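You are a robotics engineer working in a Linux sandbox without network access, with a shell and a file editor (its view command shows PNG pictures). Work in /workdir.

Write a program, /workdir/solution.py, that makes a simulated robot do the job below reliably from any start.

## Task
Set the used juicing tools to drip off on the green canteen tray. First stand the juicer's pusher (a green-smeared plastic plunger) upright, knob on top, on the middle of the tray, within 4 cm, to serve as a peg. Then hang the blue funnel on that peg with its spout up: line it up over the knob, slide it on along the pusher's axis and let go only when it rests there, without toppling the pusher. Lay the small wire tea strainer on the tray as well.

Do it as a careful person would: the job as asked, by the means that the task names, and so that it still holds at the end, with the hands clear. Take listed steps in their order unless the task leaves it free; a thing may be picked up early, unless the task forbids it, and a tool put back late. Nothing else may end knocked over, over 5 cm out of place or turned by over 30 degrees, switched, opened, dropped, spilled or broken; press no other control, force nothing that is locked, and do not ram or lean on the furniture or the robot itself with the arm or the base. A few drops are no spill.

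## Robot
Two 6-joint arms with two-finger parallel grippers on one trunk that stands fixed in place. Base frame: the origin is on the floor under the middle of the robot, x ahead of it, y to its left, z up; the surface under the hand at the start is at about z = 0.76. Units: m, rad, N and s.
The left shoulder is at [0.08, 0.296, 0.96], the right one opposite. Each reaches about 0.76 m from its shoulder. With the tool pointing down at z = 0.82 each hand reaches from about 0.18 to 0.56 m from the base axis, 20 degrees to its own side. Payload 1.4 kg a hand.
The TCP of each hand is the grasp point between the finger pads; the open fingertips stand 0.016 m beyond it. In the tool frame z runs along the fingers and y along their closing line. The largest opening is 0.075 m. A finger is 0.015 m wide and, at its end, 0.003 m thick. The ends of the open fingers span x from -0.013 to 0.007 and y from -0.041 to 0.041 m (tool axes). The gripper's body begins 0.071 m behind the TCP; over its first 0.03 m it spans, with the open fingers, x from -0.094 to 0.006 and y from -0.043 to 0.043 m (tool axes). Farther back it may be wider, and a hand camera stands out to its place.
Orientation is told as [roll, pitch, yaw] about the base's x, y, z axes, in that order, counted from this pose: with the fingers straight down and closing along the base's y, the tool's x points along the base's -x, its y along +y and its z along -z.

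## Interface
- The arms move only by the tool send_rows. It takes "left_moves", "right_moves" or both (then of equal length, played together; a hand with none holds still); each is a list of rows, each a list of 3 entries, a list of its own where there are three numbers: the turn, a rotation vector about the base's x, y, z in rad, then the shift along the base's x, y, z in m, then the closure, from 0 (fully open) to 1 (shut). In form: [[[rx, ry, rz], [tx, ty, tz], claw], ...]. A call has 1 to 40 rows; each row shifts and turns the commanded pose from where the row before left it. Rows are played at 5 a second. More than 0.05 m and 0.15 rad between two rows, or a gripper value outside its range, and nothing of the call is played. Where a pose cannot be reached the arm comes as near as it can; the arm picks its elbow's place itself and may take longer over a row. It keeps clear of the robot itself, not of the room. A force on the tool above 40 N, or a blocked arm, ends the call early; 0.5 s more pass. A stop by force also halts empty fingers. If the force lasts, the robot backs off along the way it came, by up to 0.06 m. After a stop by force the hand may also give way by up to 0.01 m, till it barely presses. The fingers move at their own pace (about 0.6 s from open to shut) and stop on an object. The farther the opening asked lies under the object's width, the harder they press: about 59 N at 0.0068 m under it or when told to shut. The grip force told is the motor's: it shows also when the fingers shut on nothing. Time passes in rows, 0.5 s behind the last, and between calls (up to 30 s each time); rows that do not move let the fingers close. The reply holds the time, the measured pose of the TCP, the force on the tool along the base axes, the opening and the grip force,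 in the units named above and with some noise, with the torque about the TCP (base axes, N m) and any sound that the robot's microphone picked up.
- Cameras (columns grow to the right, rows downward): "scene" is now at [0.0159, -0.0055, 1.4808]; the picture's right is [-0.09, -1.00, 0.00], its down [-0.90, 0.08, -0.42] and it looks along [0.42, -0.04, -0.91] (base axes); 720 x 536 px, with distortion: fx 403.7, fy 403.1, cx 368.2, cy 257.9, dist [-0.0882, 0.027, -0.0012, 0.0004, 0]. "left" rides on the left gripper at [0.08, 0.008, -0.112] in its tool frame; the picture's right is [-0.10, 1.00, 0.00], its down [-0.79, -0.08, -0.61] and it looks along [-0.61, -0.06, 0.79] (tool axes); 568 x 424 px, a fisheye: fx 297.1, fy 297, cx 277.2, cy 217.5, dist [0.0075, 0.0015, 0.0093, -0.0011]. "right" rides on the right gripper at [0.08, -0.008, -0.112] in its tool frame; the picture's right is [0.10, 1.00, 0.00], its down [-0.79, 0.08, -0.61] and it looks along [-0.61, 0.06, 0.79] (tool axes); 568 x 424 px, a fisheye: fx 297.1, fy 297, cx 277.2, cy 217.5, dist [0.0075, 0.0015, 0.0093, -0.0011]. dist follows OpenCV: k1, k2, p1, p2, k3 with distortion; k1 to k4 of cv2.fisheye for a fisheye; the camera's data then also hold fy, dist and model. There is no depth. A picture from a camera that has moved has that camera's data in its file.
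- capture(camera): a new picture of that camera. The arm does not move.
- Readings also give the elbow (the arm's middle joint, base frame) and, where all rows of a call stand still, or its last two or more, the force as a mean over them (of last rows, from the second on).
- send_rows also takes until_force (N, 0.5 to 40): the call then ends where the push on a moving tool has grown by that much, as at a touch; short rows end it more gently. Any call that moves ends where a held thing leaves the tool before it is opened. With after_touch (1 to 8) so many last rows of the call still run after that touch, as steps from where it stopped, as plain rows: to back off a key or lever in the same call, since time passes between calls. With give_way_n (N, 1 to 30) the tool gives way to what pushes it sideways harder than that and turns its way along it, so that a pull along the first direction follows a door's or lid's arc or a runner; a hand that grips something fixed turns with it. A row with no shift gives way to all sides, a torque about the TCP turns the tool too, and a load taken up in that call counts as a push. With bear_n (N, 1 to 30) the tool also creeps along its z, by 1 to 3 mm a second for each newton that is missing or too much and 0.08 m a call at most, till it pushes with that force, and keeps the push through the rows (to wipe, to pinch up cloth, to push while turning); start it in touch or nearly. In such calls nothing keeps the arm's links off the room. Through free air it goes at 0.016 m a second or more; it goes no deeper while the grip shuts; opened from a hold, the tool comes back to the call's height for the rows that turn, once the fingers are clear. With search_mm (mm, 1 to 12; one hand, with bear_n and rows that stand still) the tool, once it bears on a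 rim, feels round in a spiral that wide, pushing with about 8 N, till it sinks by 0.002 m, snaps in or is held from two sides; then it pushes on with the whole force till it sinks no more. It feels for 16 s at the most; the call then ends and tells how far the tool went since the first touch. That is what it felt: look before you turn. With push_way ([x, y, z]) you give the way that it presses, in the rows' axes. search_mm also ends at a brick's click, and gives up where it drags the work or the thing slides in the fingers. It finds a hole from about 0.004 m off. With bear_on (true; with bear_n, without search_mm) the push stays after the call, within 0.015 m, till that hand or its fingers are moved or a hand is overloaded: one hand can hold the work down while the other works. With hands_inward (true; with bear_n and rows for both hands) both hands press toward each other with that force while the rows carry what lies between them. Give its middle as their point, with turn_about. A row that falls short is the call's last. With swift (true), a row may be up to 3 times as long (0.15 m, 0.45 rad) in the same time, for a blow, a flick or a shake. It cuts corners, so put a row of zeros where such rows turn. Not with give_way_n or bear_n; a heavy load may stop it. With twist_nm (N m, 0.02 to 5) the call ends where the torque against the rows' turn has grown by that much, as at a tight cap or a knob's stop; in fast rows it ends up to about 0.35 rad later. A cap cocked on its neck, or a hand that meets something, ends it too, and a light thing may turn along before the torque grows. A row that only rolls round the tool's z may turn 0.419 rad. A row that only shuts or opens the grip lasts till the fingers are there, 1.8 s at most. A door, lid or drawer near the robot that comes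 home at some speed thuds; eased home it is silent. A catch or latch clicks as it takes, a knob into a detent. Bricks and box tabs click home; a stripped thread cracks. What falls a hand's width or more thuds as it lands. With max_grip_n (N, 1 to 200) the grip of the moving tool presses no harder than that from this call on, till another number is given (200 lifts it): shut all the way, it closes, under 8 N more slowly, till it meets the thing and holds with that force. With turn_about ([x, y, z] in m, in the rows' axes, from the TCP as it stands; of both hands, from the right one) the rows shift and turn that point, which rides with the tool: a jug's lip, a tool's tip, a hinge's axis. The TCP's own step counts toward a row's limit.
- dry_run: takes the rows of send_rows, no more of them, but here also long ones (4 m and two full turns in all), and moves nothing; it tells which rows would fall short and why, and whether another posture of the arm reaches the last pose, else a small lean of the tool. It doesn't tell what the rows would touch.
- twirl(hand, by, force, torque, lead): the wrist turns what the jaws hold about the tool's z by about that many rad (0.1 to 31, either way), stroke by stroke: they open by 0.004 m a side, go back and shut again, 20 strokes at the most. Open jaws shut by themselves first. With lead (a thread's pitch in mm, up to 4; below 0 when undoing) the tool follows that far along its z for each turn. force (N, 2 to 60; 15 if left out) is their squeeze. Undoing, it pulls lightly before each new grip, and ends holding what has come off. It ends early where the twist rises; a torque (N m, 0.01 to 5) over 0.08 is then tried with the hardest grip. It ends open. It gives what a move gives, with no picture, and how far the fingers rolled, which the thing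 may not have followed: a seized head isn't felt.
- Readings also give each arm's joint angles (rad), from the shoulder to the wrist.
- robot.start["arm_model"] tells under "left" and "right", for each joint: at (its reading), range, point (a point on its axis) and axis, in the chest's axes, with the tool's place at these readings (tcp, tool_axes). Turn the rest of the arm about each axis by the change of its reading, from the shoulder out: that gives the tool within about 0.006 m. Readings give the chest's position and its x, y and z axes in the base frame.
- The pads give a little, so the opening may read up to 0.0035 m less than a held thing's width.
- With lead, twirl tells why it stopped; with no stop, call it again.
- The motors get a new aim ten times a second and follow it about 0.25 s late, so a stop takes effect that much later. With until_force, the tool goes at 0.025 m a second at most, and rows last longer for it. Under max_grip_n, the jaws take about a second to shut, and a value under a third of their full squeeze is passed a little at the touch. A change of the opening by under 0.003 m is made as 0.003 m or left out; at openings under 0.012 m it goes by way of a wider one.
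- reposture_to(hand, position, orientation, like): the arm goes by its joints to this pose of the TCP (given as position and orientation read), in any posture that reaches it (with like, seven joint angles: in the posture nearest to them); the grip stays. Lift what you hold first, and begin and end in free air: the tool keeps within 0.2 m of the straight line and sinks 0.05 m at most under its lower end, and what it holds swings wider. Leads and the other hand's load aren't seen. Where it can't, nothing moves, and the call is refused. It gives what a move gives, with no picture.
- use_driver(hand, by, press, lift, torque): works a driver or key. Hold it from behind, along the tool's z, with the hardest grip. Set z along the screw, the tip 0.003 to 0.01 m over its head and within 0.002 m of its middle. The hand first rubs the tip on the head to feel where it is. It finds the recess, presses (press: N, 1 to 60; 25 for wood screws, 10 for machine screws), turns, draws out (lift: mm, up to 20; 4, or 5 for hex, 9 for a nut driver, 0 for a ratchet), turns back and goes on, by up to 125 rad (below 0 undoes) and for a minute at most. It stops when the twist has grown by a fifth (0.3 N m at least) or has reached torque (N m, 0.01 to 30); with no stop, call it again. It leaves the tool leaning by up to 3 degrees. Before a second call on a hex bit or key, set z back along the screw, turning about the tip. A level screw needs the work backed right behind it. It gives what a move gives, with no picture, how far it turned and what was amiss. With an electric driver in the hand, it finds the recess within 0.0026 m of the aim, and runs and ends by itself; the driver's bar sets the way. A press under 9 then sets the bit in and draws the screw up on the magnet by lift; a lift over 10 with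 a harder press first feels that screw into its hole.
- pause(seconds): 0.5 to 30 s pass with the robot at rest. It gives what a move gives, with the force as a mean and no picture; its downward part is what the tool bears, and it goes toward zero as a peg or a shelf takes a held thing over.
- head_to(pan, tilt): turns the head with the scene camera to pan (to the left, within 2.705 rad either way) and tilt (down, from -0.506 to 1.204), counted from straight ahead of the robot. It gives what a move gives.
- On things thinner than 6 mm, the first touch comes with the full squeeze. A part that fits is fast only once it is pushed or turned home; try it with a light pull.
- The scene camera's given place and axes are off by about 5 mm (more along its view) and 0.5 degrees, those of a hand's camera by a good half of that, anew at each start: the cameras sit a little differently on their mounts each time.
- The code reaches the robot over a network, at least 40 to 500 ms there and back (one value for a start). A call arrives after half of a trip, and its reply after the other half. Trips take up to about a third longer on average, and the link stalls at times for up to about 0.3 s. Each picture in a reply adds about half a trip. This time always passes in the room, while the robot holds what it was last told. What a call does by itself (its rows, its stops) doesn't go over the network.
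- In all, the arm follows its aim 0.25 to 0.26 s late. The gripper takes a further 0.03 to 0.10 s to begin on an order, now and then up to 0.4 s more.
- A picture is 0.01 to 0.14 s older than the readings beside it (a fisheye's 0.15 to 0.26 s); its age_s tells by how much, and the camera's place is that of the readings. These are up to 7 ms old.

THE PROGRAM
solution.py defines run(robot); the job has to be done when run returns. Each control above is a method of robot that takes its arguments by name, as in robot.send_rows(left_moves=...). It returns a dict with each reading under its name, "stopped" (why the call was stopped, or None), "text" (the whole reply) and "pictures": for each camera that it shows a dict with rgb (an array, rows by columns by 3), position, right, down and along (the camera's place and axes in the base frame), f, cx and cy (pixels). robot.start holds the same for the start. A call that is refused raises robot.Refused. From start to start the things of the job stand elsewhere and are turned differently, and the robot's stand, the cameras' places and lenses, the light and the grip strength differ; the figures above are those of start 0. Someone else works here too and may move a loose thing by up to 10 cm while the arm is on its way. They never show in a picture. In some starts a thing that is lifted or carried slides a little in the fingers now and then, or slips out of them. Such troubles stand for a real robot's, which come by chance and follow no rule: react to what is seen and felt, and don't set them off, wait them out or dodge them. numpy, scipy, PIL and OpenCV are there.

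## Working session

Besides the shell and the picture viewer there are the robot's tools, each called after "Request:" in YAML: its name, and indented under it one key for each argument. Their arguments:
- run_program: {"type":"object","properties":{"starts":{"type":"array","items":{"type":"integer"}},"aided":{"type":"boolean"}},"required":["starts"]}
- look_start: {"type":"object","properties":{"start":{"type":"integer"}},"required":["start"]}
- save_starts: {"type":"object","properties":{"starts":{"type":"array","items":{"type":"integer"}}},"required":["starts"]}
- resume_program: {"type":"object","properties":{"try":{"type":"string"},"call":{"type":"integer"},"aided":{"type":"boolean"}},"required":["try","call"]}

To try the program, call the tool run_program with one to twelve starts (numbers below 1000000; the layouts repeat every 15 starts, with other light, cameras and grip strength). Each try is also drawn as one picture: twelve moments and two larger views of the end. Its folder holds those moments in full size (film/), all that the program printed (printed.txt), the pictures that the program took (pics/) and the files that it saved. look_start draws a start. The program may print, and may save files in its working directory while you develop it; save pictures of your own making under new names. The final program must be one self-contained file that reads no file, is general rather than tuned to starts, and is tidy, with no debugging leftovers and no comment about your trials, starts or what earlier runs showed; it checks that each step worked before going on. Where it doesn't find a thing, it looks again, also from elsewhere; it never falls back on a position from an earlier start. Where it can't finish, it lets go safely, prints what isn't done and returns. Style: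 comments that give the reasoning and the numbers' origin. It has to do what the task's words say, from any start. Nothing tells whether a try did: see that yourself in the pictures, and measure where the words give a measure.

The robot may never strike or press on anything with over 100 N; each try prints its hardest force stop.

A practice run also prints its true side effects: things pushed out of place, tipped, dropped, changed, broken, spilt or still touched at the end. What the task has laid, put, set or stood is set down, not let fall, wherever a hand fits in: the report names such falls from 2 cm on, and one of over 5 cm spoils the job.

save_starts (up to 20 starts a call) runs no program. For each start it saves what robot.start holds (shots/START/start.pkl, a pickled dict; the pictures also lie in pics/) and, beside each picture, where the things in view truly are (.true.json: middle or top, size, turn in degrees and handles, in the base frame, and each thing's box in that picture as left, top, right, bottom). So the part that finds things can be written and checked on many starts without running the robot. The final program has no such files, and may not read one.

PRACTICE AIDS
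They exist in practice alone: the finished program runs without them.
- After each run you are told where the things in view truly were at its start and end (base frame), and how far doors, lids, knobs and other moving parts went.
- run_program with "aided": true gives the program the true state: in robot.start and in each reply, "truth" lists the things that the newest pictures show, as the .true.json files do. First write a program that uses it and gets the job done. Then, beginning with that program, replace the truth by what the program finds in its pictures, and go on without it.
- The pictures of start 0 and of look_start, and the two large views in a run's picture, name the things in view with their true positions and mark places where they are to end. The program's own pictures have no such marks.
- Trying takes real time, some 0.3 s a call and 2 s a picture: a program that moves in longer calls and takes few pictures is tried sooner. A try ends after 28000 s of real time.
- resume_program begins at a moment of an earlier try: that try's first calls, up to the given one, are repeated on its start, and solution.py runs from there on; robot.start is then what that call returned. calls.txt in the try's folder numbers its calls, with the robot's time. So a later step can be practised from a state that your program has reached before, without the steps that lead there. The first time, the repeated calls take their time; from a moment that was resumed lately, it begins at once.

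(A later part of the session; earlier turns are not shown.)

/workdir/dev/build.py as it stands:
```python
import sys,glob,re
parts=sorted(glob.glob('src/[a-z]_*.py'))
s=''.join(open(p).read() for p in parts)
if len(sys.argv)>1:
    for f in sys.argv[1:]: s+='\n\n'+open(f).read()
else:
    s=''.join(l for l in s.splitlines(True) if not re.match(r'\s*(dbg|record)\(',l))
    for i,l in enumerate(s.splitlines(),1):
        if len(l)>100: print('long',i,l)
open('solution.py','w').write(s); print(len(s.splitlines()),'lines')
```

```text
truly, at the end (base frame, m): juicer pusher middle [0.397, -0.152, 0.837], turned 144.0 degrees; serving tray top [0.39, -0.14, 0.764], turned -90.0 degrees; funnel middle [0.387, -0.155, 0.914], turned -161.0 degrees; tea strainer middle [0.356, -0.013, 0.788], turned -150.0 degrees; juicer lid middle [0.462, 0.367, 0.947], turned -90.0 degrees; right juicer latch middle [0.439, 0.283, 0.89], turned to 0.0 degrees (shut 0.0, open 28.0); left juicer latch middle [0.439, 0.451, 0.89], turned to 0.0 degrees (shut 0.0, open 28.0); pulp lump middle [0.358, 0.351, 0.795], turned 160.0 degrees; pulp box middle [0.356, 0.367, 0.805], turned -90.0 degrees; pulp lump middle [0.355, 0.371, 0.792], turned 99.0 degrees; film roll middle [0.356, -0.512, 1.152], turned to -0.0 degrees (shut 0.0, open 360.0); juicer strainer middle [0.49, 0.361, 0.889], turned -90.0 degrees; sealer plate middle [0.341, -0.512, 0.944], slid to -0.0 (shut 0.0, open 0.026); cup sealer middle [0.352, -0.507, 0.97], turned -90.0 degrees; pulp lump middle [0.358, 0.379, 0.78], turned -89.0 degrees; yellow power lead middle [0.395, 0.63, 1.003]
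truly, parts that move: sealer drawer slides from 0 (shut) to 125 (open) mm: 0 at the start, 0 to 0 on the way, 0 at the end; left juicer latch turns from 0 (shut) to 28 (open) degrees: 0 at the start, 0 to 0 on the way, 0 at the end; right juicer latch turns from 0 (shut) to 28 (open) degrees: 0 at the start, 0 to 0 on the way, 0 at the end; film roll turns from 0 (shut) to 360 (open) degrees: -0 at the start, -0 to -0 on the way, -0 at the end; sealer plate slides from 0 (shut) to 26 (open) mm: -0 at the start, -0 to -0 on the way, -0 at the end; sealer power switch turns from -10 (shut) to 10 (open) degrees: -10 at the start, -10 to -10 on the way, -10 at the end; tool drawer slides from 0 (shut) to 340 (open) mm: 0 at the start, 0 to 0 on the way, 0 at the end; golden syrup bottle flip lid turns from 0 (shut) to 150 (open) degrees: -0 at the start, -0 to -0 on the way, -0 at the end
Could not lay the strainer on the tray yet: the strainer is not where it was
Done: all three tools are on the tray.

start 91: the program ran to its end; ended at 514 s after 323 calls; force stops 0; side effects: serving tray was pushed out of place; pulp was pushed out of place; pulp was pushed out of place; picture: runs/020_start91/film.png
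truly, at the start (base frame, m): juicer pusher middle [0.694, 0.216, 0.833], turned 151.0 degrees; serving tray top [0.44, -0.09, 0.764], turned -90.0 degrees; funnel middle [0.413, 0.222, 0.822], turned -90.0 degrees; tea strainer middle [0.299, 0.314, 0.784], turned -84.0 degrees; pulp lump middle [0.408, 0.401, 0.795], turned 160.0 degrees; pulp lump middle [0.409, 0.4, 0.779], turned -39.0 degrees; pulp lump middle [0.405, 0.421, 0.792], turned 99.0 degrees; canteen tray middle [0.44, -0.09, 0.771], turned -90.0 degrees; pulp box middle [0.406, 0.417, 0.805], turned -90.0 degrees; right juicer latch middle [0.489, 0.333, 0.89], turned to 0.0 degrees (shut 0.0, open 28.0); pulp lump middle [0.408, 0.429, 0.78], turned -89.0 degrees; pulp lump middle [0.437, 0.429, 0.797], turned -149.0 degrees; pulp lump middle [0.437, 0.433, 0.782], turned 10.0 degrees; juicer lid middle [0.512, 0.417, 0.947], turned -90.0 degrees; sealer drawer middle [0.366, -0.462, 0.822], slid to 0.0 (shut 0.0, open 0.125); cup sealer middle [0.402, -0.457, 0.97], turned -90.0 degrees
truly, at the end (base frame, m): juicer pusher middle [0.519, -0.137, 0.837], turned 140.0 degrees; serving tray top [0.514, -0.128, 0.764], turned -92.0 degrees; funnel middle [0.508, -0.14, 0.913], turned -162.0 degrees; tea strainer middle [0.288, 0.056, 0.784], turned -108.0 degrees; right juicer latch middle [0.46, 0.385, 0.89], turned to 0.0 degrees (shut 0.0, open 28.0); film roll middle [0.406, -0.462, 1.152], turned to 0.0 degrees (shut 0.0, open 360.0); sealer plate middle [0.391, -0.462, 0.944], slid to 0.0 (shut 0.0, open 0.026); cup sealer middle [0.402, -0.458, 0.97], turned -90.0 degrees; pulp lump middle [0.399, 0.481, 0.789], turned 124.0 degrees; pulp lump middle [0.402, 0.492, 0.779], turned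 -59.0 degrees; pulp box middle [0.405, 0.496, 0.805], turned -109.0 degrees; sealer power switch middle [0.336, -0.547, 1.006], turned to -10.0 degrees (shut -10.0, open 10.0); juicer lid middle [0.51, 0.457, 0.947], turned -109.0 degrees; sealer drawer middle [0.366, -0.462, 0.822], slid to 0.0 (shut 0.0, open 0.125); juicer strainer middle [0.536, 0.442, 0.889], turned -117.0 degrees; tool drawer middle [0.438, 0.25, 0.647], slid to 0.0 (shut 0.0, open 0.34)
truly, parts that move: right juicer latch turns from 0 (shut) to 28 (open) degrees: 0 at the start, 0 to 0 on the way, 0 at the end; sealer drawer slides from 0 (shut) to 125 (open) mm: 0 at the start, 0 to 0 on the way, 0 at the end; left juicer latch turns from 0 (shut) to 28 (open) degrees: 0 at the start, 0 to 0 on the way, -0 at the end; film roll turns from 0 (shut) to 360 (open) degrees: -0 at the start, -0 to -0 on the way, 0 at the end; sealer power switch turns from -10 (shut) to 10 (open) degrees: -10 at the start, -10 to -10 on the way, -10 at the end; sealer plate slides from 0 (shut) to 26 (open) mm: -0 at the start, -0 to -0 on the way, 0 at the end; tool drawer slides from 0 (shut) to 340 (open) mm: 0 at the start, 0 to 0 on the way, 0 at the end; golden syrup bottle flip lid turns from 0 (shut) to 150 (open) degrees: -0 at the start, -0 to -0 on the way, -0 at the end
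Could not lay the strainer on the tray yet: something holds the left hand back
Could not lay the strainer on the tray yet: something holds the left hand back
Could not lay the strainer on the tray yet: something holds the left hand back
Could not lay the strainer on the tray yet: something holds the left hand back
Could not lay the strainer on the tray yet: the strainer has turned too far in the fingers
Could not lay the strainer on the tray yet: something holds the left hand back
Not found: strainer
Not done: lay the strainer on the tray

start 92: the program ran to its end; ended at 260 s after 179 calls; force stops 0; side effects: none; picture: runs/020_start92/film.png
truly, at the start (base frame, m): juicer pusher middle [0.652, 0.178, 0.833], turned 76.0 degrees; serving tray top [0.49, -0.14, 0.764], turned -90.0 degrees; funnel middle [0.491, 0.176, 0.822], turned -33.0 degrees; tea strainer middle [0.338, 0.186, 0.784], turned 98.0 degrees; pulp lump middle [0.458, 0.351, 0.795], turned 160.0 degrees; pulp lump middle [0.455, 0.371, 0.792], turned 99.0 degrees; pulp lump middle [0.459, 0.35, 0.779], turned -39.0 degrees; pulp box middle [0.456, 0.367, 0.805], turned -90.0 degrees; pulp lump middle [0.458, 0.379, 0.78], turned -89.0 degrees; pulp lump middle [0.488, 0.349, 0.789], turned -108.0 degrees; pulp lump middle [0.487, 0.379, 0.797], turned -149.0 degrees; canteen tray middle [0.49, -0.14, 0.771], turned -90.0 degrees; sealer drawer middle [0.416, -0.512, 0.822], slid to 0.0 (shut 0.0, open 0.125); sealer plate middle [0.441, -0.512, 0.944], slid to -0.0 (shut 0.0, open 0.026); right juicer latch middle [0.539, 0.283, 0.89], turned to 0.0 degrees (shut 0.0, open 28.0); cup sealer middle [0.452, -0.507, 0.97], turned -90.0 degrees
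truly, at the end (base frame, m): juicer pusher middle [0.492, -0.146, 0.837], turned 15.0 degrees; serving tray top [0.49, -0.14, 0.764], turned -90.0 degrees; funnel middle [0.499, -0.152, 0.914], turned -31.0 degrees; tea strainer middle [0.451, -0.03, 0.788], turned 30.0 degrees; juicer lid middle [0.562, 0.367, 0.947], turned -90.0 degrees; right juicer latch middle [0.539, 0.283, 0.89], turned to 0.0 degrees (shut 0.0, open 28.0); pulp lump middle [0.458, 0.351, 0.795], turned 160.0 degrees; pulp lump middle [0.455, 0.371, 0.792], turned 99.0 degrees; pulp box middle [0.456, 0.367, 0.805], turned -90.0 degrees; left juicer latch middle [0.539, 0.451, 0.89], turned to 0.0 degrees (shut 0.0, open 28.0); pulp lump middle [0.458, 0.379, 0.78], turned -89.0 degrees; film roll middle [0.456, -0.512, 1.152], turned to -0.0 degrees (shut 0.0, open 360.0); sealer plate middle [0.441, -0.512, 0.944], slid to -0.0 (shut 0.0, open 0.026); yellow power lead middle [0.495, 0.63, 1.003]; pulp lump middle [0.487, 0.383, 0.782], turned 10.0 degrees; cup sealer middle [0.452, -0.507, 0.97], turned -90.0 degrees
truly, parts that move: sealer drawer slides from 0 (shut) to 125 (open) mm: 0 at the start, 0 to 0 on the way, 0 at the end; sealer plate slides from 0 (shut) to 26 (open) mm: -0 at the start, -0 to -0 on the way, -0 at the end; right juicer latch turns from 0 (shut) to 28 (open) degrees: 0 at the start, 0 to 0 on the way, 0 at the end; film roll turns from 0 (shut) to 360 (open) degrees: -0 at the start, -0 to -0 on the way, -0 at the end; sealer power switch turns from -10 (shut) to 10 (open) degrees: -10 at the start, -10 to -10 on the way, -10 at the end; left juicer latch turns from 0 (shut) to 28 (open) degrees: 0 at the start, 0 to 0 on the way, 0 at the end; tool drawer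 slides from 0 (shut) to 340 (open) mm: 0 at the start, 0 to 0 on the way, 0 at the end
Done: all three tools are on the tray.

start 93: the program ran to its end; ended at 231 s after 171 calls; force stops 0; side effects: none; picture: runs/020_start93/film.png
truly, at the start (base frame, m): juicer pusher middle [0.704, 0.177, 0.833], turned -106.0 degrees; serving tray top [0.49, -0.14, 0.764], turned -90.0 degrees; funnel middle [0.484, 0.17, 0.822], turned 175.0 degrees; tea strainer middle [0.33, 0.194, 0.784], turned -94.0 degrees; pulp lump middle [0.458, 0.351, 0.795], turned 160.0 degrees; pulp lump middle [0.455, 0.371, 0.792], turned 99.0 degrees; pulp lump middle [0.459, 0.35, 0.779], turned -39.0 degrees; pulp box middle [0.456, 0.367, 0.805], turned -90.0 degrees; pulp lump middle [0.488, 0.349, 0.789], turned -108.0 degrees; pulp lump middle [0.487, 0.379, 0.797], turned -149.0 degrees; canteen tray middle [0.49, -0.14, 0.771], turned -90.0 degrees; sealer drawer middle [0.416, -0.512, 0.822], slid to 0.0 (shut 0.0, open 0.125); sealer plate middle [0.441, -0.512, 0.944], slid to -0.0 (shut 0.0, open 0.026); pulp lump middle [0.487, 0.383, 0.782], turned 10.0 degrees; cup sealer middle [0.452, -0.507, 0.97], turned -90.0 degrees; right juicer latch middle [0.539, 0.283, 0.89], turned to 0.0 degrees (shut 0.0, open 28.0)
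truly, at the end (base frame, m): juicer pusher middle [0.491, -0.141, 0.837], turned -156.0 degrees; serving tray top [0.49, -0.14, 0.764], turned -90.0 degrees; funnel middle [0.48, -0.141, 0.913], turned 178.0 degrees; tea strainer middle [0.466, -0.009, 0.788], turned -1.0 degrees; juicer lid middle [0.562, 0.367, 0.947], turned -90.0 degrees; pulp lump middle [0.458, 0.351, 0.795], turned 160.0 degrees; pulp lump middle [0.455, 0.371, 0.792], turned 99.0 degrees; right juicer latch middle [0.539, 0.283, 0.89], turned to 0.0 degrees (shut 0.0, open 28.0); pulp box middle [0.456, 0.367, 0.805], turned -90.0 degrees; left juicer latch middle [0.539, 0.451, 0.89], turned to 0.0 degrees (shut 0.0, open 28.0); pulp lump middle [0.458, 0.379, 0.78], turned -89.0 degrees; pulp lump middle [0.459, 0.35, 0.779], turned -39.0 degrees; film roll middle [0.456, -0.512, 1.152], turned to -0.0 degrees (shut 0.0, open 360.0); sealer plate middle [0.441, -0.512, 0.944], slid to -0.0 (shut 0.0, open 0.026); yellow power lead middle [0.495, 0.63, 1.003]; cup sealer middle [0.452, -0.507, 0.97], turned -90.0 degrees
truly, parts that move: sealer drawer slides from 0 (shut) to 125 (open) mm: 0 at the start, 0 to 0 on the way, 0 at the end; sealer plate slides from 0 (shut) to 26 (open) mm: -0 at the start, -0 to -0 on the way, -0 at the end; right juicer latch turns from 0 (shut) to 28 (open) degrees: 0 at the start, 0 to 0 on the way, 0 at the end; film roll turns from 0 (shut) to 360 (open) degrees: -0 at the start, -0 to -0 on the way, -0 at the end; left juicer latch turns from 0 (shut) to 28 (open) degrees: 0 at the start, 0 to 0 on the way, 0 at the end; sealer power switch turns from -10 (shut) to 10 (open) degrees: -10 at the start, -10 to -10 on the way, -10 at the end; golden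 syrup bottle flip lid turns from 0 (shut) to 150 (open) degrees: -0 at the start, -0 to -0 on the way, -0 at the end; tool drawer slides from 0 (shut) to 340 (open) mm: 0 at the start, 0 to 0 on the way, 0 at the end
Done: all three tools are on the tray.

start 94: the program ran to its end; ended at 370 s after 205 calls; force stops 0; side effects: none; picture: runs/020_start94/film.png
truly, at the start (base frame, m): juicer pusher middle [0.627, 0.179, 0.833], turned -175.0 degrees; serving tray top [0.44, -0.14, 0.764], turned -90.0 degrees; funnel middle [0.411, 0.183, 0.822], turned -95.0 degrees; tea strainer middle [0.275, 0.307, 0.784], turned 92.0 degrees; pulp lump middle [0.405, 0.371, 0.792], turned 99.0 degrees; pulp box middle [0.406, 0.367, 0.805], turned -90.0 degrees; right juicer latch middle [0.489, 0.283, 0.89], turned to 0.0 degrees (shut 0.0, open 28.0); pulp lump middle [0.408, 0.379, 0.78], turned -89.0 degrees; canteen tray middle [0.44, -0.14, 0.771], turned -90.0 degrees; sealer plate middle [0.391, -0.512, 0.944], slid to -0.0 (shut 0.0, open 0.026); sealer drawer middle [0.366, -0.512, 0.822], slid to 0.0 (shut 0.0, open 0.125); cup sealer middle [0.402, -0.507, 0.97], turned -90.0 degrees; juicer lid middle [0.512, 0.367, 0.947], turned -90.0 degrees; juicer middle [0.534, 0.367, 0.835], turned -90.0 degrees; juicer strainer middle [0.54, 0.361, 0.889], turned -90.0 degrees; tool drawer middle [0.438, 0.2, 0.647], slid to 0.0 (shut 0.0, open 0.34)
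truly, at the end (base frame, m): juicer pusher middle [0.442, -0.145, 0.837], turned 166.0 degrees; serving tray top [0.44, -0.14, 0.764], turned -90.0 degrees; funnel middle [0.432, -0.147, 0.914], turned -167.0 degrees; tea strainer middle [0.41, -0.006, 0.788], turned 180.0 degrees; juicer lid middle [0.512, 0.367, 0.947], turned -90.0 degrees; right juicer latch middle [0.489, 0.283, 0.89], turned to 0.0 degrees (shut 0.0, open 28.0); pulp lump middle [0.408, 0.351, 0.795], turned 160.0 degrees; left juicer latch middle [0.489, 0.451, 0.89], turned to 0.0 degrees (shut 0.0, open 28.0); pulp lump middle [0.405, 0.371, 0.792], turned 99.0 degrees; pulp box middle [0.406, 0.367, 0.805], turned -90.0 degrees; pulp lump middle [0.408, 0.379, 0.78], turned -89.0 degrees; film roll middle [0.406, -0.512, 1.152], turned to -0.0 degrees (shut 0.0, open 360.0); juicer strainer middle [0.54, 0.361, 0.889], turned -90.0 degrees; sealer plate middle [0.391, -0.512, 0.944], slid to -0.0 (shut 0.0, open 0.026); pulp lump middle [0.437, 0.383, 0.782], turned 10.0 degrees; cup sealer middle [0.402, -0.507, 0.97], turned -90.0 degrees
truly, parts that move: right juicer latch turns from 0 (shut) to 28 (open) degrees: 0 at the start, 0 to 0 on the way, 0 at the end; sealer plate slides from 0 (shut) to 26 (open) mm: -0 at the start, -0 to -0 on the way, -0 at the end; sealer drawer slides from 0 (shut) to 125 (open) mm: 0 at the start, 0 to 0 on the way, 0 at the end; tool drawer slides from 0 (shut) to 340 (open) mm: 0 at the start, 0 to 0 on the way, 0 at the end; film roll turns from 0 (shut) to 360 (open) degrees: -0 at the start, -0 to -0 on the way, -0 at the end; left juicer latch turns from 0 (shut) to 28 (open) degrees: 0 at the start, 0 to 0 on the way, 0 at the end; sealer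 power switch turns from -10 (shut) to 10 (open) degrees: -10 at the start, -10 to -10 on the way, -10 at the end; golden syrup bottle flip lid turns from 0 (shut) to 150 (open) degrees: -0 at the start, -0 to -0 on the way, -0 at the end
Could not stand the pusher on the middle of the tray yet: the left arm was stopped: stopped in row 6 (left hand): the held thing left the tool; the commanded pose is now the measured one
Done: all three tools are on the tray.

start 95: the program ran to its end; ended at 230 s after 172 calls; force stops 0; side effects: none; picture: runs/020_start95/film.png
truly, at the start (base frame, m): juicer pusher middle [0.67, 0.2, 0.833], turned 9.0 degrees; serving tray top [0.44, -0.09, 0.764], turned -90.0 degrees; funnel middle [0.426, 0.241, 0.822], turned 177.0 degrees; tea strainer middle [0.3, 0.26, 0.784], turned -90.0 degrees; pulp lump middle [0.405, 0.421, 0.792], turned 99.0 degrees; pulp box middle [0.406, 0.417, 0.805], turned -90.0 degrees; canteen tray middle [0.44, -0.09, 0.771], turned -90.0 degrees; right juicer latch middle [0.489, 0.333, 0.89], turned to 0.0 degrees (shut 0.0, open 28.0); pulp lump middle [0.408, 0.429, 0.78], turned -89.0 degrees; juicer lid middle [0.512, 0.417, 0.947], turned -90.0 degrees; sealer drawer middle [0.366, -0.462, 0.822], slid to 0.0 (shut 0.0, open 0.125); cup sealer middle [0.402, -0.457, 0.97], turned -90.0 degrees; juicer middle [0.534, 0.417, 0.835], turned -90.0 degrees; juicer strainer middle [0.54, 0.411, 0.889], turned -90.0 degrees; tool drawer middle [0.438, 0.25, 0.647], slid to 0.0 (shut 0.0, open 0.34); plastic cup middle [0.541, 0.554, 0.823], turned 110.0 degrees
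truly, at the end (base frame, m): juicer pusher middle [0.444, -0.096, 0.837], turned -20.0 degrees; serving tray top [0.44, -0.09, 0.764], turned -90.0 degrees; funnel middle [0.445, -0.086, 0.914], turned 79.0 degrees; tea strainer middle [0.407, 0.036, 0.788], turned -150.0 degrees; film roll middle [0.406, -0.462, 1.152], turned to -0.0 degrees (shut 0.0, open 360.0); juicer lid middle [0.512, 0.417, 0.947], turned -90.0 degrees; sealer plate middle [0.391, -0.462, 0.944], slid to -0.0 (shut 0.0, open 0.026); right juicer latch middle [0.489, 0.333, 0.89], turned to 0.0 degrees (shut 0.0, open 28.0); cup sealer middle [0.402, -0.457, 0.97], turned -90.0 degrees; pulp lump middle [0.408, 0.401, 0.795], turned 160.0 degrees; pulp lump middle [0.405, 0.421, 0.792], turned 99.0 degrees; pulp box middle [0.406, 0.417, 0.805], turned -90.0 degrees; sealer power switch middle [0.336, -0.547, 1.006], turned to -10.0 degrees (shut -10.0, open 10.0); left juicer latch middle [0.489, 0.501, 0.89], turned to 0.0 degrees (shut 0.0, open 28.0); pulp lump middle [0.409, 0.4, 0.779], turned -39.0 degrees; pulp lump middle [0.408, 0.429, 0.78], turned -89.0 degrees
truly, parts that move: right juicer latch turns from 0 (shut) to 28 (open) degrees: 0 at the start, 0 to 0 on the way, 0 at the end; sealer drawer slides from 0 (shut) to 125 (open) mm: 0 at the start, 0 to 0 on the way, 0 at the end; tool drawer slides from 0 (shut) to 340 (open) mm: 0 at the start, 0 to 0 on the way, 0 at the end; film roll turns from 0 (shut) to 360 (open) degrees: -0 at the start, -0 to -0 on the way, -0 at the end; left juicer latch turns from 0 (shut) to 28 (open) degrees: 0 at the start, 0 to 0 on the way, 0 at the end; sealer power switch turns from -10 (shut) to 10 (open) degrees: -10 at the start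, -10 to -10 on the way, -10 at the end; sealer plate slides from 0 (shut) to 26 (open) mm: -0 at the start, -0 to -0 on the way, -0 at the end; golden syrup bottle flip lid turns from 0 (shut) to 150 (open) degrees: -0 at the start, -0 to -0 on the way, -0 at the end
Done: all three tools are on the tray.

start 96: the program ran to its end; ended at 246 s after 161 calls; force stops 0; side effects: none; picture: runs/020_start96/film.png
truly, at the start (base frame, m): juicer pusher middle [0.736, 0.2, 0.833], turned 17.0 degrees; serving tray top [0.49, -0.09, 0.764], turned -90.0 degrees; funnel middle [0.508, 0.229, 0.822], turned -32.0 degrees; tea strainer middle [0.329, 0.365, 0.784], turned -93.0 degrees; canteen tray middle [0.49, -0.09, 0.771], turned -90.0 degrees; pulp lump middle [0.455, 0.421, 0.792], turned 99.0 degrees; pulp box middle [0.456, 0.417, 0.805], turned -90.0 degrees; pulp lump middle [0.458, 0.429, 0.78], turned -89.0 degrees; right juicer latch middle [0.539, 0.333, 0.89], turned to 0.0 degrees (shut 0.0, open 28.0); sealer drawer middle [0.416, -0.462, 0.822], slid to 0.0 (shut 0.0, open 0.125); sealer plate middle [0.441, -0.462, 0.944], slid to -0.0 (shut 0.0, open 0.026); cup sealer middle [0.452, -0.457, 0.97], turned -90.0 degrees; juicer lid middle [0.562, 0.417, 0.947], turned -90.0 degrees; juicer middle [0.584, 0.417, 0.835], turned -90.0 degrees; juicer strainer middle [0.59, 0.411, 0.889], turned -90.0 degrees; tool drawer middle [0.488, 0.25, 0.647], slid to 0.0 (shut 0.0, open 0.34)
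truly, at the end (base frame, m): juicer pusher middle [0.492, -0.093, 0.837], turned 6.0 degrees; serving tray top [0.49, -0.09, 0.764], turned -90.0 degrees; funnel middle [0.493, -0.102, 0.914], turned -82.0 degrees; tea strainer middle [0.459, 0.039, 0.788], turned -151.0 degrees; film roll middle [0.456, -0.462, 1.152], turned to -0.0 degrees (shut 0.0, open 360.0); sealer plate middle [0.441, -0.462, 0.944], slid to -0.0 (shut 0.0, open 0.026); cup sealer middle [0.452, -0.457, 0.97], turned -90.0 degrees; sealer power switch middle [0.386, -0.547, 1.006], turned to -10.0 degrees (shut -10.0, open 10.0); right juicer latch middle [0.539, 0.333, 0.89], turned to 0.0 degrees (shut 0.0, open 28.0); juicer lid middle [0.562, 0.417, 0.947], turned -90.0 degrees; pulp lump middle [0.458, 0.401, 0.795], turned 160.0 degrees; pulp lump middle [0.455, 0.421, 0.792], turned 99.0 degrees; pulp box middle [0.456, 0.417, 0.805], turned -90.0 degrees; pulp lump middle [0.459, 0.4, 0.779], turned -39.0 degrees; pulp lump middle [0.458, 0.429, 0.78], turned -89.0 degrees; pulp lump middle [0.487, 0.429, 0.797], turned -149.0 degrees
truly, parts that move: right juicer latch turns from 0 (shut) to 28 (open) degrees: 0 at the start, 0 to 0 on the way, 0 at the end; sealer drawer slides from 0 (shut) to 125 (open) mm: 0 at the start, 0 to 0 on the way, 0 at the end; sealer plate slides from 0 (shut) to 26 (open) mm: -0 at the start, -0 to -0 on the way, -0 at the end; tool drawer slides from 0 (shut) to 340 (open) mm: 0 at the start, 0 to 0 on the way, 0 at the end; film roll turns from 0 (shut) to 360 (open) degrees: -0 at the start, -0 to -0 on the way, -0 at the end; sealer power switch turns from -10 (shut) to 10 (open) degrees: -10 at the start, -10 to -10 on the way, -10 at the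 end; left juicer latch turns from 0 (shut) to 28 (open) degrees: 0 at the start, 0 to 0 on the way, 0 at the end
Done: all three tools are on the tray.

start 97: the program ran to its end; ended at 247 s after 162 calls; force stops 0; side effects: none; picture: runs/020_start97/film.png
truly, at the start (base frame, m): juicer pusher middle [0.517, 0.143, 0.833], turned -174.0 degrees; serving tray top [0.39, -0.19, 0.764], turned -90.0 degrees; funnel middle [0.362, 0.147, 0.822], turned 86.0 degrees; tea strainer middle [0.25, 0.16, 0.784], turned -90.0 degrees; canteen tray middle [0.39, -0.19, 0.771], turned -90.0 degrees; yellow power lead middle [0.395, 0.58, 1.003]; left juicer latch middle [0.439, 0.401, 0.89], turned to 0.0 degrees (shut 0.0, open 28.0); juicer lid middle [0.462, 0.317, 0.947], turned -90.0 degrees; cup sealer middle [0.352, -0.557, 0.97], turned -90.0 degrees; sealer drawer middle [0.316, -0.562, 0.822], slid to 0.0 (shut 0.0, open 0.125); pulp lump middle [0.355, 0.321, 0.792], turned 99.0 degrees; pulp box middle [0.356, 0.317, 0.805], turned -90.0 degrees; pulp lump middle [0.358, 0.329, 0.78], turned -89.0 degrees; pulp lump middle [0.358, 0.301, 0.795], turned 160.0 degrees; juicer strainer middle [0.49, 0.311, 0.889], turned -90.0 degrees; plastic cup middle [0.491, 0.454, 0.823], turned 110.0 degrees
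truly, at the end (base frame, m): juicer pusher middle [0.394, -0.196, 0.837], turned 105.0 degrees; serving tray top [0.39, -0.19, 0.764], turned -90.0 degrees; funnel middle [0.397, -0.187, 0.914], turned 65.0 degrees; tea strainer middle [0.362, -0.053, 0.788], turned -1.0 degrees; juicer lid middle [0.462, 0.317, 0.947], turned -90.0 degrees; left juicer latch middle [0.439, 0.401, 0.89], turned to 0.0 degrees (shut 0.0, open 28.0); right juicer latch middle [0.439, 0.233, 0.89], turned to 0.0 degrees (shut 0.0, open 28.0); yellow power lead middle [0.395, 0.58, 1.003]; pulp box middle [0.356, 0.317, 0.805], turned -90.0 degrees; pulp lump middle [0.358, 0.301, 0.795], turned 160.0 degrees; pulp lump middle [0.355, 0.321, 0.792], turned 99.0 degrees; pulp lump middle [0.358, 0.329, 0.78], turned -89.0 degrees; juicer strainer middle [0.49, 0.311, 0.889], turned -90.0 degrees; pulp lump middle [0.387, 0.333, 0.782], turned 10.0 degrees; juicer middle [0.484, 0.317, 0.835], turned -90.0 degrees; canteen tray middle [0.39, -0.19, 0.771], turned -90.0 degrees
truly, parts that move: left juicer latch turns from 0 (shut) to 28 (open) degrees: 0 at the start, 0 to 0 on the way, 0 at the end; sealer drawer slides from 0 (shut) to 125 (open) mm: 0 at the start, 0 to 0 on the way, 0 at the end; right juicer latch turns from 0 (shut) to 28 (open) degrees: 0 at the start, 0 to 0 on the way, 0 at the end; film roll turns from 0 (shut) to 360 (open) degrees: -0 at the start, -0 to -0 on the way, -0 at the end; sealer plate slides from 0 (shut) to 26 (open) mm: -0 at the start, -0 to -0 on the way, -0 at the end; golden syrup bottle flip lid turns from 0 (shut) to 150 (open) degrees: -0 at the start, -0 to -0 on the way, -0 at the end; tool drawer slides from 0 (shut) to 340 (open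) mm: 0 at the start, 0 to 0 on the way, 0 at the end
Done: all three tools are on the tray.

start 98: the program ran to its end; ended at 243 s after 162 calls; force stops 0; side effects: none; picture: runs/020_start98/film.png
truly, at the start (base frame, m): juicer pusher middle [0.568, 0.108, 0.833], turned 56.0 degrees; serving tray top [0.39, -0.19, 0.764], turned -90.0 degrees; funnel middle [0.374, 0.157, 0.822], turned 3.0 degrees; tea strainer middle [0.25, 0.16, 0.784], turned -90.0 degrees; canteen tray middle [0.39, -0.19, 0.771], turned -90.0 degrees; yellow power lead middle [0.395, 0.58, 1.003]; left juicer latch middle [0.439, 0.401, 0.89], turned to 0.0 degrees (shut 0.0, open 28.0); juicer lid middle [0.462, 0.317, 0.947], turned -90.0 degrees; cup sealer middle [0.352, -0.557, 0.97], turned -90.0 degrees; pulp lump middle [0.355, 0.321, 0.792], turned 99.0 degrees; pulp box middle [0.356, 0.317, 0.805], turned -90.0 degrees; pulp lump middle [0.358, 0.329, 0.78], turned -89.0 degrees; pulp lump middle [0.358, 0.301, 0.795], turned 160.0 degrees; juicer strainer middle [0.49, 0.311, 0.889], turned -90.0 degrees; plastic cup middle [0.491, 0.454, 0.823], turned 110.0 degrees; right juicer latch middle [0.439, 0.233, 0.89], turned to 0.0 degrees (shut 0.0, open 28.0)
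truly, at the end (base frame, m): juicer pusher middle [0.393, -0.191, 0.837], turned 5.0 degrees; serving tray top [0.39, -0.19, 0.764], turned -90.0 degrees; funnel middle [0.402, -0.195, 0.914], turned -18.0 degrees; tea strainer middle [0.423, -0.326, 0.788], turned -179.0 degrees; juicer lid middle [0.462, 0.317, 0.947], turned -90.0 degrees; left juicer latch middle [0.439, 0.401, 0.89], turned to 0.0 degrees (shut 0.0, open 28.0); right juicer latch middle [0.439, 0.233, 0.89], turned to 0.0 degrees (shut 0.0, open 28.0); pulp box middle [0.356, 0.317, 0.805], turned -90.0 degrees; pulp lump middle [0.355, 0.321, 0.792], turned 99.0 degrees; pulp lump middle [0.358, 0.301, 0.795], turned 160.0 degrees; yellow power lead middle [0.395, 0.58, 1.003]; pulp lump middle [0.358, 0.329, 0.78], turned -89.0 degrees; juicer strainer middle [0.49, 0.311, 0.889], turned -90.0 degrees; juicer middle [0.484, 0.317, 0.835], turned -90.0 degrees; plastic cup middle [0.491, 0.454, 0.823], turned 110.0 degrees; canteen tray middle [0.39, -0.19, 0.771], turned -90.0 degrees
truly, parts that move: left juicer latch turns from 0 (shut) to 28 (open) degrees: 0 at the start, 0 to 0 on the way, 0 at the end; right juicer latch turns from 0 (shut) to 28 (open) degrees: 0 at the start, 0 to 0 on the way, 0 at the end; sealer drawer slides from 0 (shut) to 125 (open) mm: 0 at the start, 0 to 0 on the way, 0 at the end; film roll turns from 0 (shut) to 360 (open) degrees: -0 at the start, -0 to -0 on the way, -0 at the end; sealer plate slides from 0 (shut) to 26 (open) mm: -0 at the start, -0 to -0 on the way, -0 at the end; golden syrup bottle flip lid turns from 0 (shut) to 150 (open) degrees: -0 at the start, -0 to -0 on the way, -0 at the end; tool drawer slides from 0 (shut) to 340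 (open) mm: 0 at the start, 0 to 0 on the way, 0 at the end
Done: all three tools are on the tray.
```

View /workdir/runs/020_start91/film.png

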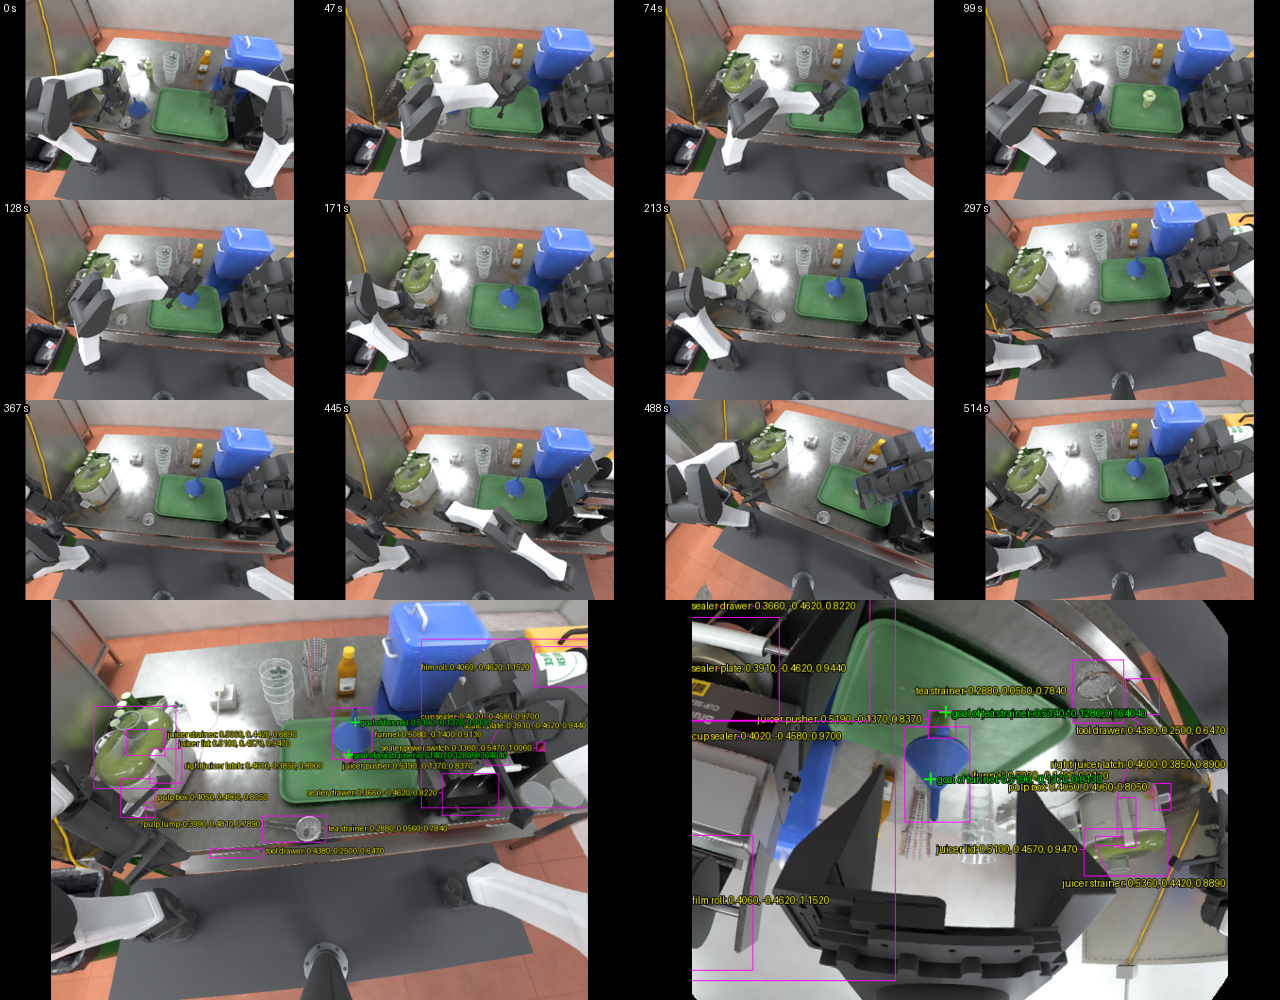

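```bash
cd /workdir && head -c 600 runs/020_start91/calls.txt; echo; wc runs/020_start91/calls.txt; ls runs/020_start91/pics | wc -l; cat dev/show.py | head -60; cat dev/hist.py
```

```text
1 3.5 s send_rows
2 3.6 s capture
3 7.5 s send_rows
4 7.6 s capture
5 8.9 s head_to
6 9.0 s capture
7 9.2 s capture
8 9.4 s capture
9 26.7 s send_rows
10 28.1 s send_rows
11 28.2 s capture
12 30.4 s send_rows
13 30.5 s capture
14 32.2 s send_rows
15 32.3 s capture
16 33.9 s send_rows
17 34.0 s capture
18 35.6 s send_rows
19 37.6 s send_rows
20 39.2 s send_rows
21 39.4 s capture
22 47.1 s send_rows
23 47.2 s capture
24 47.4 s capture
25 47.5 s capture
26 49.4 s send_rows
27 50.6 s send_rows
28 50.7 s capture
29 50.9 s capture
30 51.1 s capture
31 53.3 s send_rows
32 54.5 s send_rows
33 55.8 s s
 323 1292 6728 runs/020_start91/calls.txt
178
"""show.py RUN [ev] [fits i j ...]: events, errors against the truth, overlays"""
import pickle,sys,glob
exec(open('dev/t1.py').read().split("if __name__")[0])
from PIL import Image
np.set_printoptions(suppress=True,linewidth=200)
def load(run):
    if not run.startswith('runs'): run=sorted(glob.glob(f'runs/*{run}'))[-1]
    return pickle.load(open(run+'/log.pkl','rb'))
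def pic(D,call,name=None):
    P=D['log'][call][2]['pictures']; k=name or list(P)[0]; return k,dict(P[k],rgb=cv2.imdecode(P[k]['rgb'],1))
def overlay(D,v,sc=1):
    k,p=pic(D,v['call']); im=cv2.resize(p['rgb'],None,fx=sc,fy=sc,interpolation=cv2.INTER_CUBIC)
    for n,px in v['out'].items():
        for q in (px+.5)*sc:
            if 0<=q[0]<im.shape[1] and 0<=q[1]<im.shape[0]: im[int(q[1]),int(q[0])]=(255,0,0)
    if k!='scene': im=im[::-1,::-1].copy()
    else: im=im[int(40*sc):int(464*sc),int(60*sc):int(628*sc)].copy()
    cv2.putText(im,f"{v['call']} {k} "+' '.join(f'{n[0]}{s}' for n,s in v['sup'].items()),(40,15),0,.5,(255,255,0))
    return im
def sheet(ims,cols=3,out='dev/m.png'):
    ims=ims+[ims[0]*0]*(-len(ims)%cols)
    Image.fromarray(np.vstack([np.hstack(ims[i:i+cols]) for i in range(0,len(ims),cols)])).save(out)
def tr(D,call):
    return {t['name'].split()[-1]:t for t in D['log'][call][2].get('truth',[]) if t['name'] in('juicer pusher','funnel','tea strainer','canteen tray')}
if __name__=='__main__':
    D=load(sys.argv[1]); a=sys.argv[2:]
    if not a or a[0]=='ev':
        lo,hi=(int(a[1]),int(a[2])) if len(a)>2 else (0,9999)
        rows=[(c,1,t) for c,t in D['ev']]
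        for i,f in enumerate(D['fits']):
            T=truthposes(D['log'][f['call']][2].get('truth',[]))
            rows.append((f['call'],0,f"FIT{i} {f['tag']} "+' '.join(f"{n[0]}{(1e3*(p[:3,3]-T[n][:3,3])).round(0).astype(int).tolist()}" for n,p in f['things'].items() if n in T)+' sup '+' | '.join(' '.join(f'{n[0]}{s}' for n,s in v['sup'].items() if s) for v in f['views'])))
        for c,_,t in sorted(rows,key=lambda r:r[:2]):
            if lo<=c<=hi:
                if t.startswith('lower'): t+=' '+' '.join(f"{n[0]}{x['centre']}{x['tilt']}" for n,x in tr(D,c).items() if n in('pusher','funnel') and x['centre'][1]<.05)
                print(c,t)
    else:
        sheet([overlay(D,v) for i in a[1:] for v in D['fits'][int(i)]['views']])
"""hist.py RUN lo hi: per call readings and truth"""
exec(open('dev/show.py').read().split("if __name__=='__main__':\n    D=load")[0])
D=load(sys.argv[1])
for i in range(int(sys.argv[2]),int(sys.argv[3])+1):
    n,kw,r=D['log'][i]
    if n=='capture': print(i,'cap',kw['camera']); continue
    side='left' if 'left_moves' in kw else 'right'; rows=kw.get(side+'_moves',[])
    T=tr(D,i); P=np.array(r[side+'_position']); k=min((k for k in T if k!='tray'),key=lambda k:norm(T[k]['centre']-P+[0,0,.04]),default=None)
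    print(i,r['t'],side[0],len(rows),'d',(np.sum([x[1] for x in rows],0)*1e3).round(1),'r',(np.sum([x[0] for x in rows],0)/DEG).round(1),'pos',(P*1e3).round(1),'F',r[side+'_ft_force'],'w',r[side+'_grip_width'],k and f"{k[0]}{T[k]['centre']} {T[k]['tilt']}",r['stopped'] or '')
```

```bash
cd /workdir && python3 dev/build.py dev/logfoot.py && sed -n 118,200p runs/020_start91/calls.txt | tr '\n' ';'; ls runs/020_start91/pics | sed -n 110,180p | tr '\n' ' '
```

```text
1553 lines
118 169.3 s send_rows;119 169.4 s capture;120 171.2 s send_rows;121 172.5 s send_rows;122 172.6 s capture;123 174.2 s send_rows;124 175.4 s send_rows;125 176.6 s send_rows;126 178.0 s send_rows;127 180.6 s send_rows;128 180.7 s capture;129 187.4 s send_rows;130 187.5 s capture;131 187.6 s capture;132 187.8 s capture;133 192.2 s send_rows;134 193.1 s send_rows;135 195.1 s send_rows;136 196.3 s send_rows;137 202.6 s send_rows;138 203.8 s send_rows;139 205.0 s send_rows;140 206.2 s send_rows;141 207.4 s send_rows;142 208.6 s send_rows;143 209.8 s send_rows;144 210.9 s send_rows;145 212.1 s send_rows;146 213.3 s send_rows;147 214.5 s send_rows;148 215.7 s send_rows;149 216.9 s send_rows;150 218.1 s send_rows;151 219.3 s send_rows;152 220.5 s send_rows;153 221.8 s send_rows;154 223.0 s send_rows;155 224.2 s send_rows;156 225.3 s send_rows;157 226.6 s send_rows;158 227.8 s send_rows;159 229.0 s send_rows;160 230.2 s send_rows;161 231.4 s send_rows;162 232.6 s send_rows;163 233.8 s send_rows;164 234.9 s send_rows;165 236.1 s send_rows;166 237.4 s send_rows;167 238.6 s send_rows;168 239.8 s send_rows;169 241.0 s send_rows;170 242.2 s send_rows;171 243.4 s send_rows;172 244.6 s send_rows;173 245.8 s send_rows;174 247.2 s send_rows;175 248.6 s send_rows;176 250.8 s send_rows;177 251.9 s head_to;178 256.0 s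 send_rows;179 257.4 s send_rows;180 258.8 s send_rows;181 260.0 s send_rows;182 260.1 s capture;183 260.3 s capture;184 260.4 s capture;185 280.5 s send_rows;186 281.9 s send_rows;187 282.0 s capture;188 287.5 s send_rows;189 289.7 s send_rows;190 290.9 s send_rows;191 293.1 s send_rows;192 294.3 s head_to;193 296.9 s send_rows;194 298.3 s send_rows;195 298.5 s capture;196 298.7 s capture;197 298.8 s capture;198 314.3 s send_rows;199 315.8 s send_rows;200 315.9 s capture;209_left.png 210_right.json 210_right.png 214_left.json 214_left.png 223_scene.json 223_scene.png 224_left.json 224_left.png 225_right.json 225_right.png 229_left.json 229_left.png 240_scene.json 240_scene.png 241_left.json 241_left.png 242_right.json 242_right.png 245_left.json 245_left.png 256_scene.json 256_scene.png 257_left.json 257_left.png 258_right.json 258_right.png 261_right.json 261_right.png 263_right.json 263_right.png 265_right.json 265_right.png 268_right.json 268_right.png 276_right.json 276_right.png 278_right.json 278_right.png 279_scene.json 279_scene.png 280_left.json 280_left.png 323_scene.json 323_scene.png 324_left.json 324_left.png 325_right.json 325_right.png 328_left.json 328_left.png 342_scene.json 342_scene.png 343_left.json 343_left.png 344_right.json 344_right.png 350_scene.json 350_scene.png 351_left.json 351_left.png 352_right.json 352_right.png 356_scene.json 356_scene.png 357_left.json 357_left.png 358_right.json 358_right.png 
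```

Request:
run_program:
  starts: [91]
  aided: true

```text
start 91: the program ran to its end; ended at 233 s after 171 calls; force stops 0; side effects: none; picture: runs/021_start91/film.png
truly, at the start (base frame, m): juicer pusher middle [0.694, 0.216, 0.833], turned 151.0 degrees; serving tray top [0.44, -0.09, 0.764], turned -90.0 degrees; funnel middle [0.413, 0.222, 0.822], turned -90.0 degrees; tea strainer middle [0.299, 0.314, 0.784], turned -84.0 degrees; pulp lump middle [0.408, 0.401, 0.795], turned 160.0 degrees; pulp lump middle [0.409, 0.4, 0.779], turned -39.0 degrees; pulp lump middle [0.405, 0.421, 0.792], turned 99.0 degrees; canteen tray middle [0.44, -0.09, 0.771], turned -90.0 degrees; pulp box middle [0.406, 0.417, 0.805], turned -90.0 degrees; right juicer latch middle [0.489, 0.333, 0.89], turned to 0.0 degrees (shut 0.0, open 28.0); pulp lump middle [0.408, 0.429, 0.78], turned -89.0 degrees; pulp lump middle [0.437, 0.429, 0.797], turned -149.0 degrees; pulp lump middle [0.437, 0.433, 0.782], turned 10.0 degrees; juicer lid middle [0.512, 0.417, 0.947], turned -90.0 degrees; sealer drawer middle [0.366, -0.462, 0.822], slid to 0.0 (shut 0.0, open 0.125); cup sealer middle [0.402, -0.457, 0.97], turned -90.0 degrees
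truly, at the end (base frame, m): juicer pusher middle [0.444, -0.099, 0.837], turned 142.0 degrees; serving tray top [0.44, -0.09, 0.764], turned -90.0 degrees; funnel middle [0.434, -0.102, 0.914], turned -160.0 degrees; tea strainer middle [0.406, 0.037, 0.788], turned -150.0 degrees; film roll middle [0.406, -0.462, 1.152], turned to -0.0 degrees (shut 0.0, open 360.0); sealer plate middle [0.391, -0.462, 0.944], slid to -0.0 (shut 0.0, open 0.026); cup sealer middle [0.402, -0.457, 0.97], turned -90.0 degrees; juicer lid middle [0.512, 0.417, 0.947], turned -90.0 degrees; right juicer latch middle [0.489, 0.333, 0.89], turned to 0.0 degrees (shut 0.0, open 28.0); pulp lump middle [0.408, 0.401, 0.795], turned 160.0 degrees; sealer power switch middle [0.336, -0.547, 1.006], turned to -10.0 degrees (shut -10.0, open 10.0); pulp lump middle [0.405, 0.421, 0.792], turned 99.0 degrees; pulp box middle [0.406, 0.417, 0.805], turned -90.0 degrees; pulp lump middle [0.409, 0.4, 0.779], turned -39.0 degrees; left juicer latch middle [0.489, 0.501, 0.89], turned to 0.0 degrees (shut 0.0, open 28.0); pulp lump middle [0.408, 0.429, 0.78], turned -89.0 degrees
truly, parts that move: right juicer latch turns from 0 (shut) to 28 (open) degrees: 0 at the start, 0 to 0 on the way, 0 at the end; sealer drawer slides from 0 (shut) to 125 (open) mm: 0 at the start, 0 to 0 on the way, 0 at the end; left juicer latch turns from 0 (shut) to 28 (open) degrees: 0 at the start, 0 to 0 on the way, 0 at the end; film roll turns from 0 (shut) to 360 (open) degrees: -0 at the start, -0 to -0 on the way, -0 at the end; sealer power switch turns from -10 (shut) to 10 (open) degrees: -10 at the start, -10 to -10 on the way, -10 at the end; sealer plate slides from 0 (shut) to 26 (open) mm: -0 at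 the start, -0 to -0 on the way, -0 at the end; tool drawer slides from 0 (shut) to 340 (open) mm: 0 at the start, 0 to 0 on the way, 0 at the end; golden syrup bottle flip lid turns from 0 (shut) to 150 (open) degrees: -0 at the start, -0 to -0 on the way, -0 at the end
[171] Done: all three tools are on the tray.
```

```bash
cd /workdir && ls runs/020_start91/pics/*.png | xargs -n1 basename | tr '\n' ' '; echo; grep -n capture runs/020_start91/calls.txt | cut -d: -f1 | tr '\n' ' '; cat runs/020_start91/pics/$(ls runs/020_start91/pics | grep json | sed -n 50p)
```

```text
000_left.png 000_right.png 000_scene.png 002_left.png 005_right.png 007_scene.png 008_left.png 009_right.png 013_left.png 015_left.png 018_left.png 020_left.png 025_left.png 028_left.png 029_scene.png 030_right.png 033_left.png 034_scene.png 035_right.png 058_left.png 059_scene.png 060_right.png 068_scene.png 069_left.png 070_right.png 074_left.png 076_left.png 078_left.png 081_left.png 086_left.png 089_left.png 090_scene.png 091_right.png 095_left.png 096_scene.png 097_right.png 100_left.png 101_scene.png 102_right.png 118_left.png 119_scene.png 120_right.png 127_scene.png 128_left.png 129_right.png 133_left.png 135_left.png 138_left.png 142_left.png 149_left.png 151_left.png 152_scene.png 153_right.png 208_scene.png 209_left.png 210_right.png 214_left.png 223_scene.png 224_left.png 225_right.png 229_left.png 240_scene.png 241_left.png 242_right.png 245_left.png 256_scene.png 257_left.png 258_right.png 261_right.png 263_right.png 265_right.png 268_right.png 276_right.png 278_right.png 279_scene.png 280_left.png 323_scene.png 324_left.png 325_right.png 328_left.png 342_scene.png 343_left.png 344_right.png 350_scene.png 351_left.png 352_right.png 356_scene.png 357_left.png 358_right.png 
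2 4 6 7 8 11 13 15 17 21 23 24 25 28 29 30 49 50 51 57 58 59 62 64 66 68 72 74 75 76 80 81 82 85 86 87 101 102 103 109 110 111 114 116 119 122 128 130 131 132 182 183 184 187 195 196 197 200 210 211 212 215 225 226 227 230 232 234 237 244 246 247 248 289 290 291 294 307 308 309 315 316 317 321 322 323 {"position": [0.2987, 0.2711, 0.9732], "right": [-0.9974, -0.0633, -0.035], "down": [-0.0724, 0.8774, 0.4741], "along": [0.0007, 0.4755, -0.8797], "f": 297.1, "cx": 277.2, "cy": 217.5, "fy": 297.0, "dist": [0.0075, 0.0015, 0.0093, -0.0011], "model": "fisheye", "age_s": 0.188}
```

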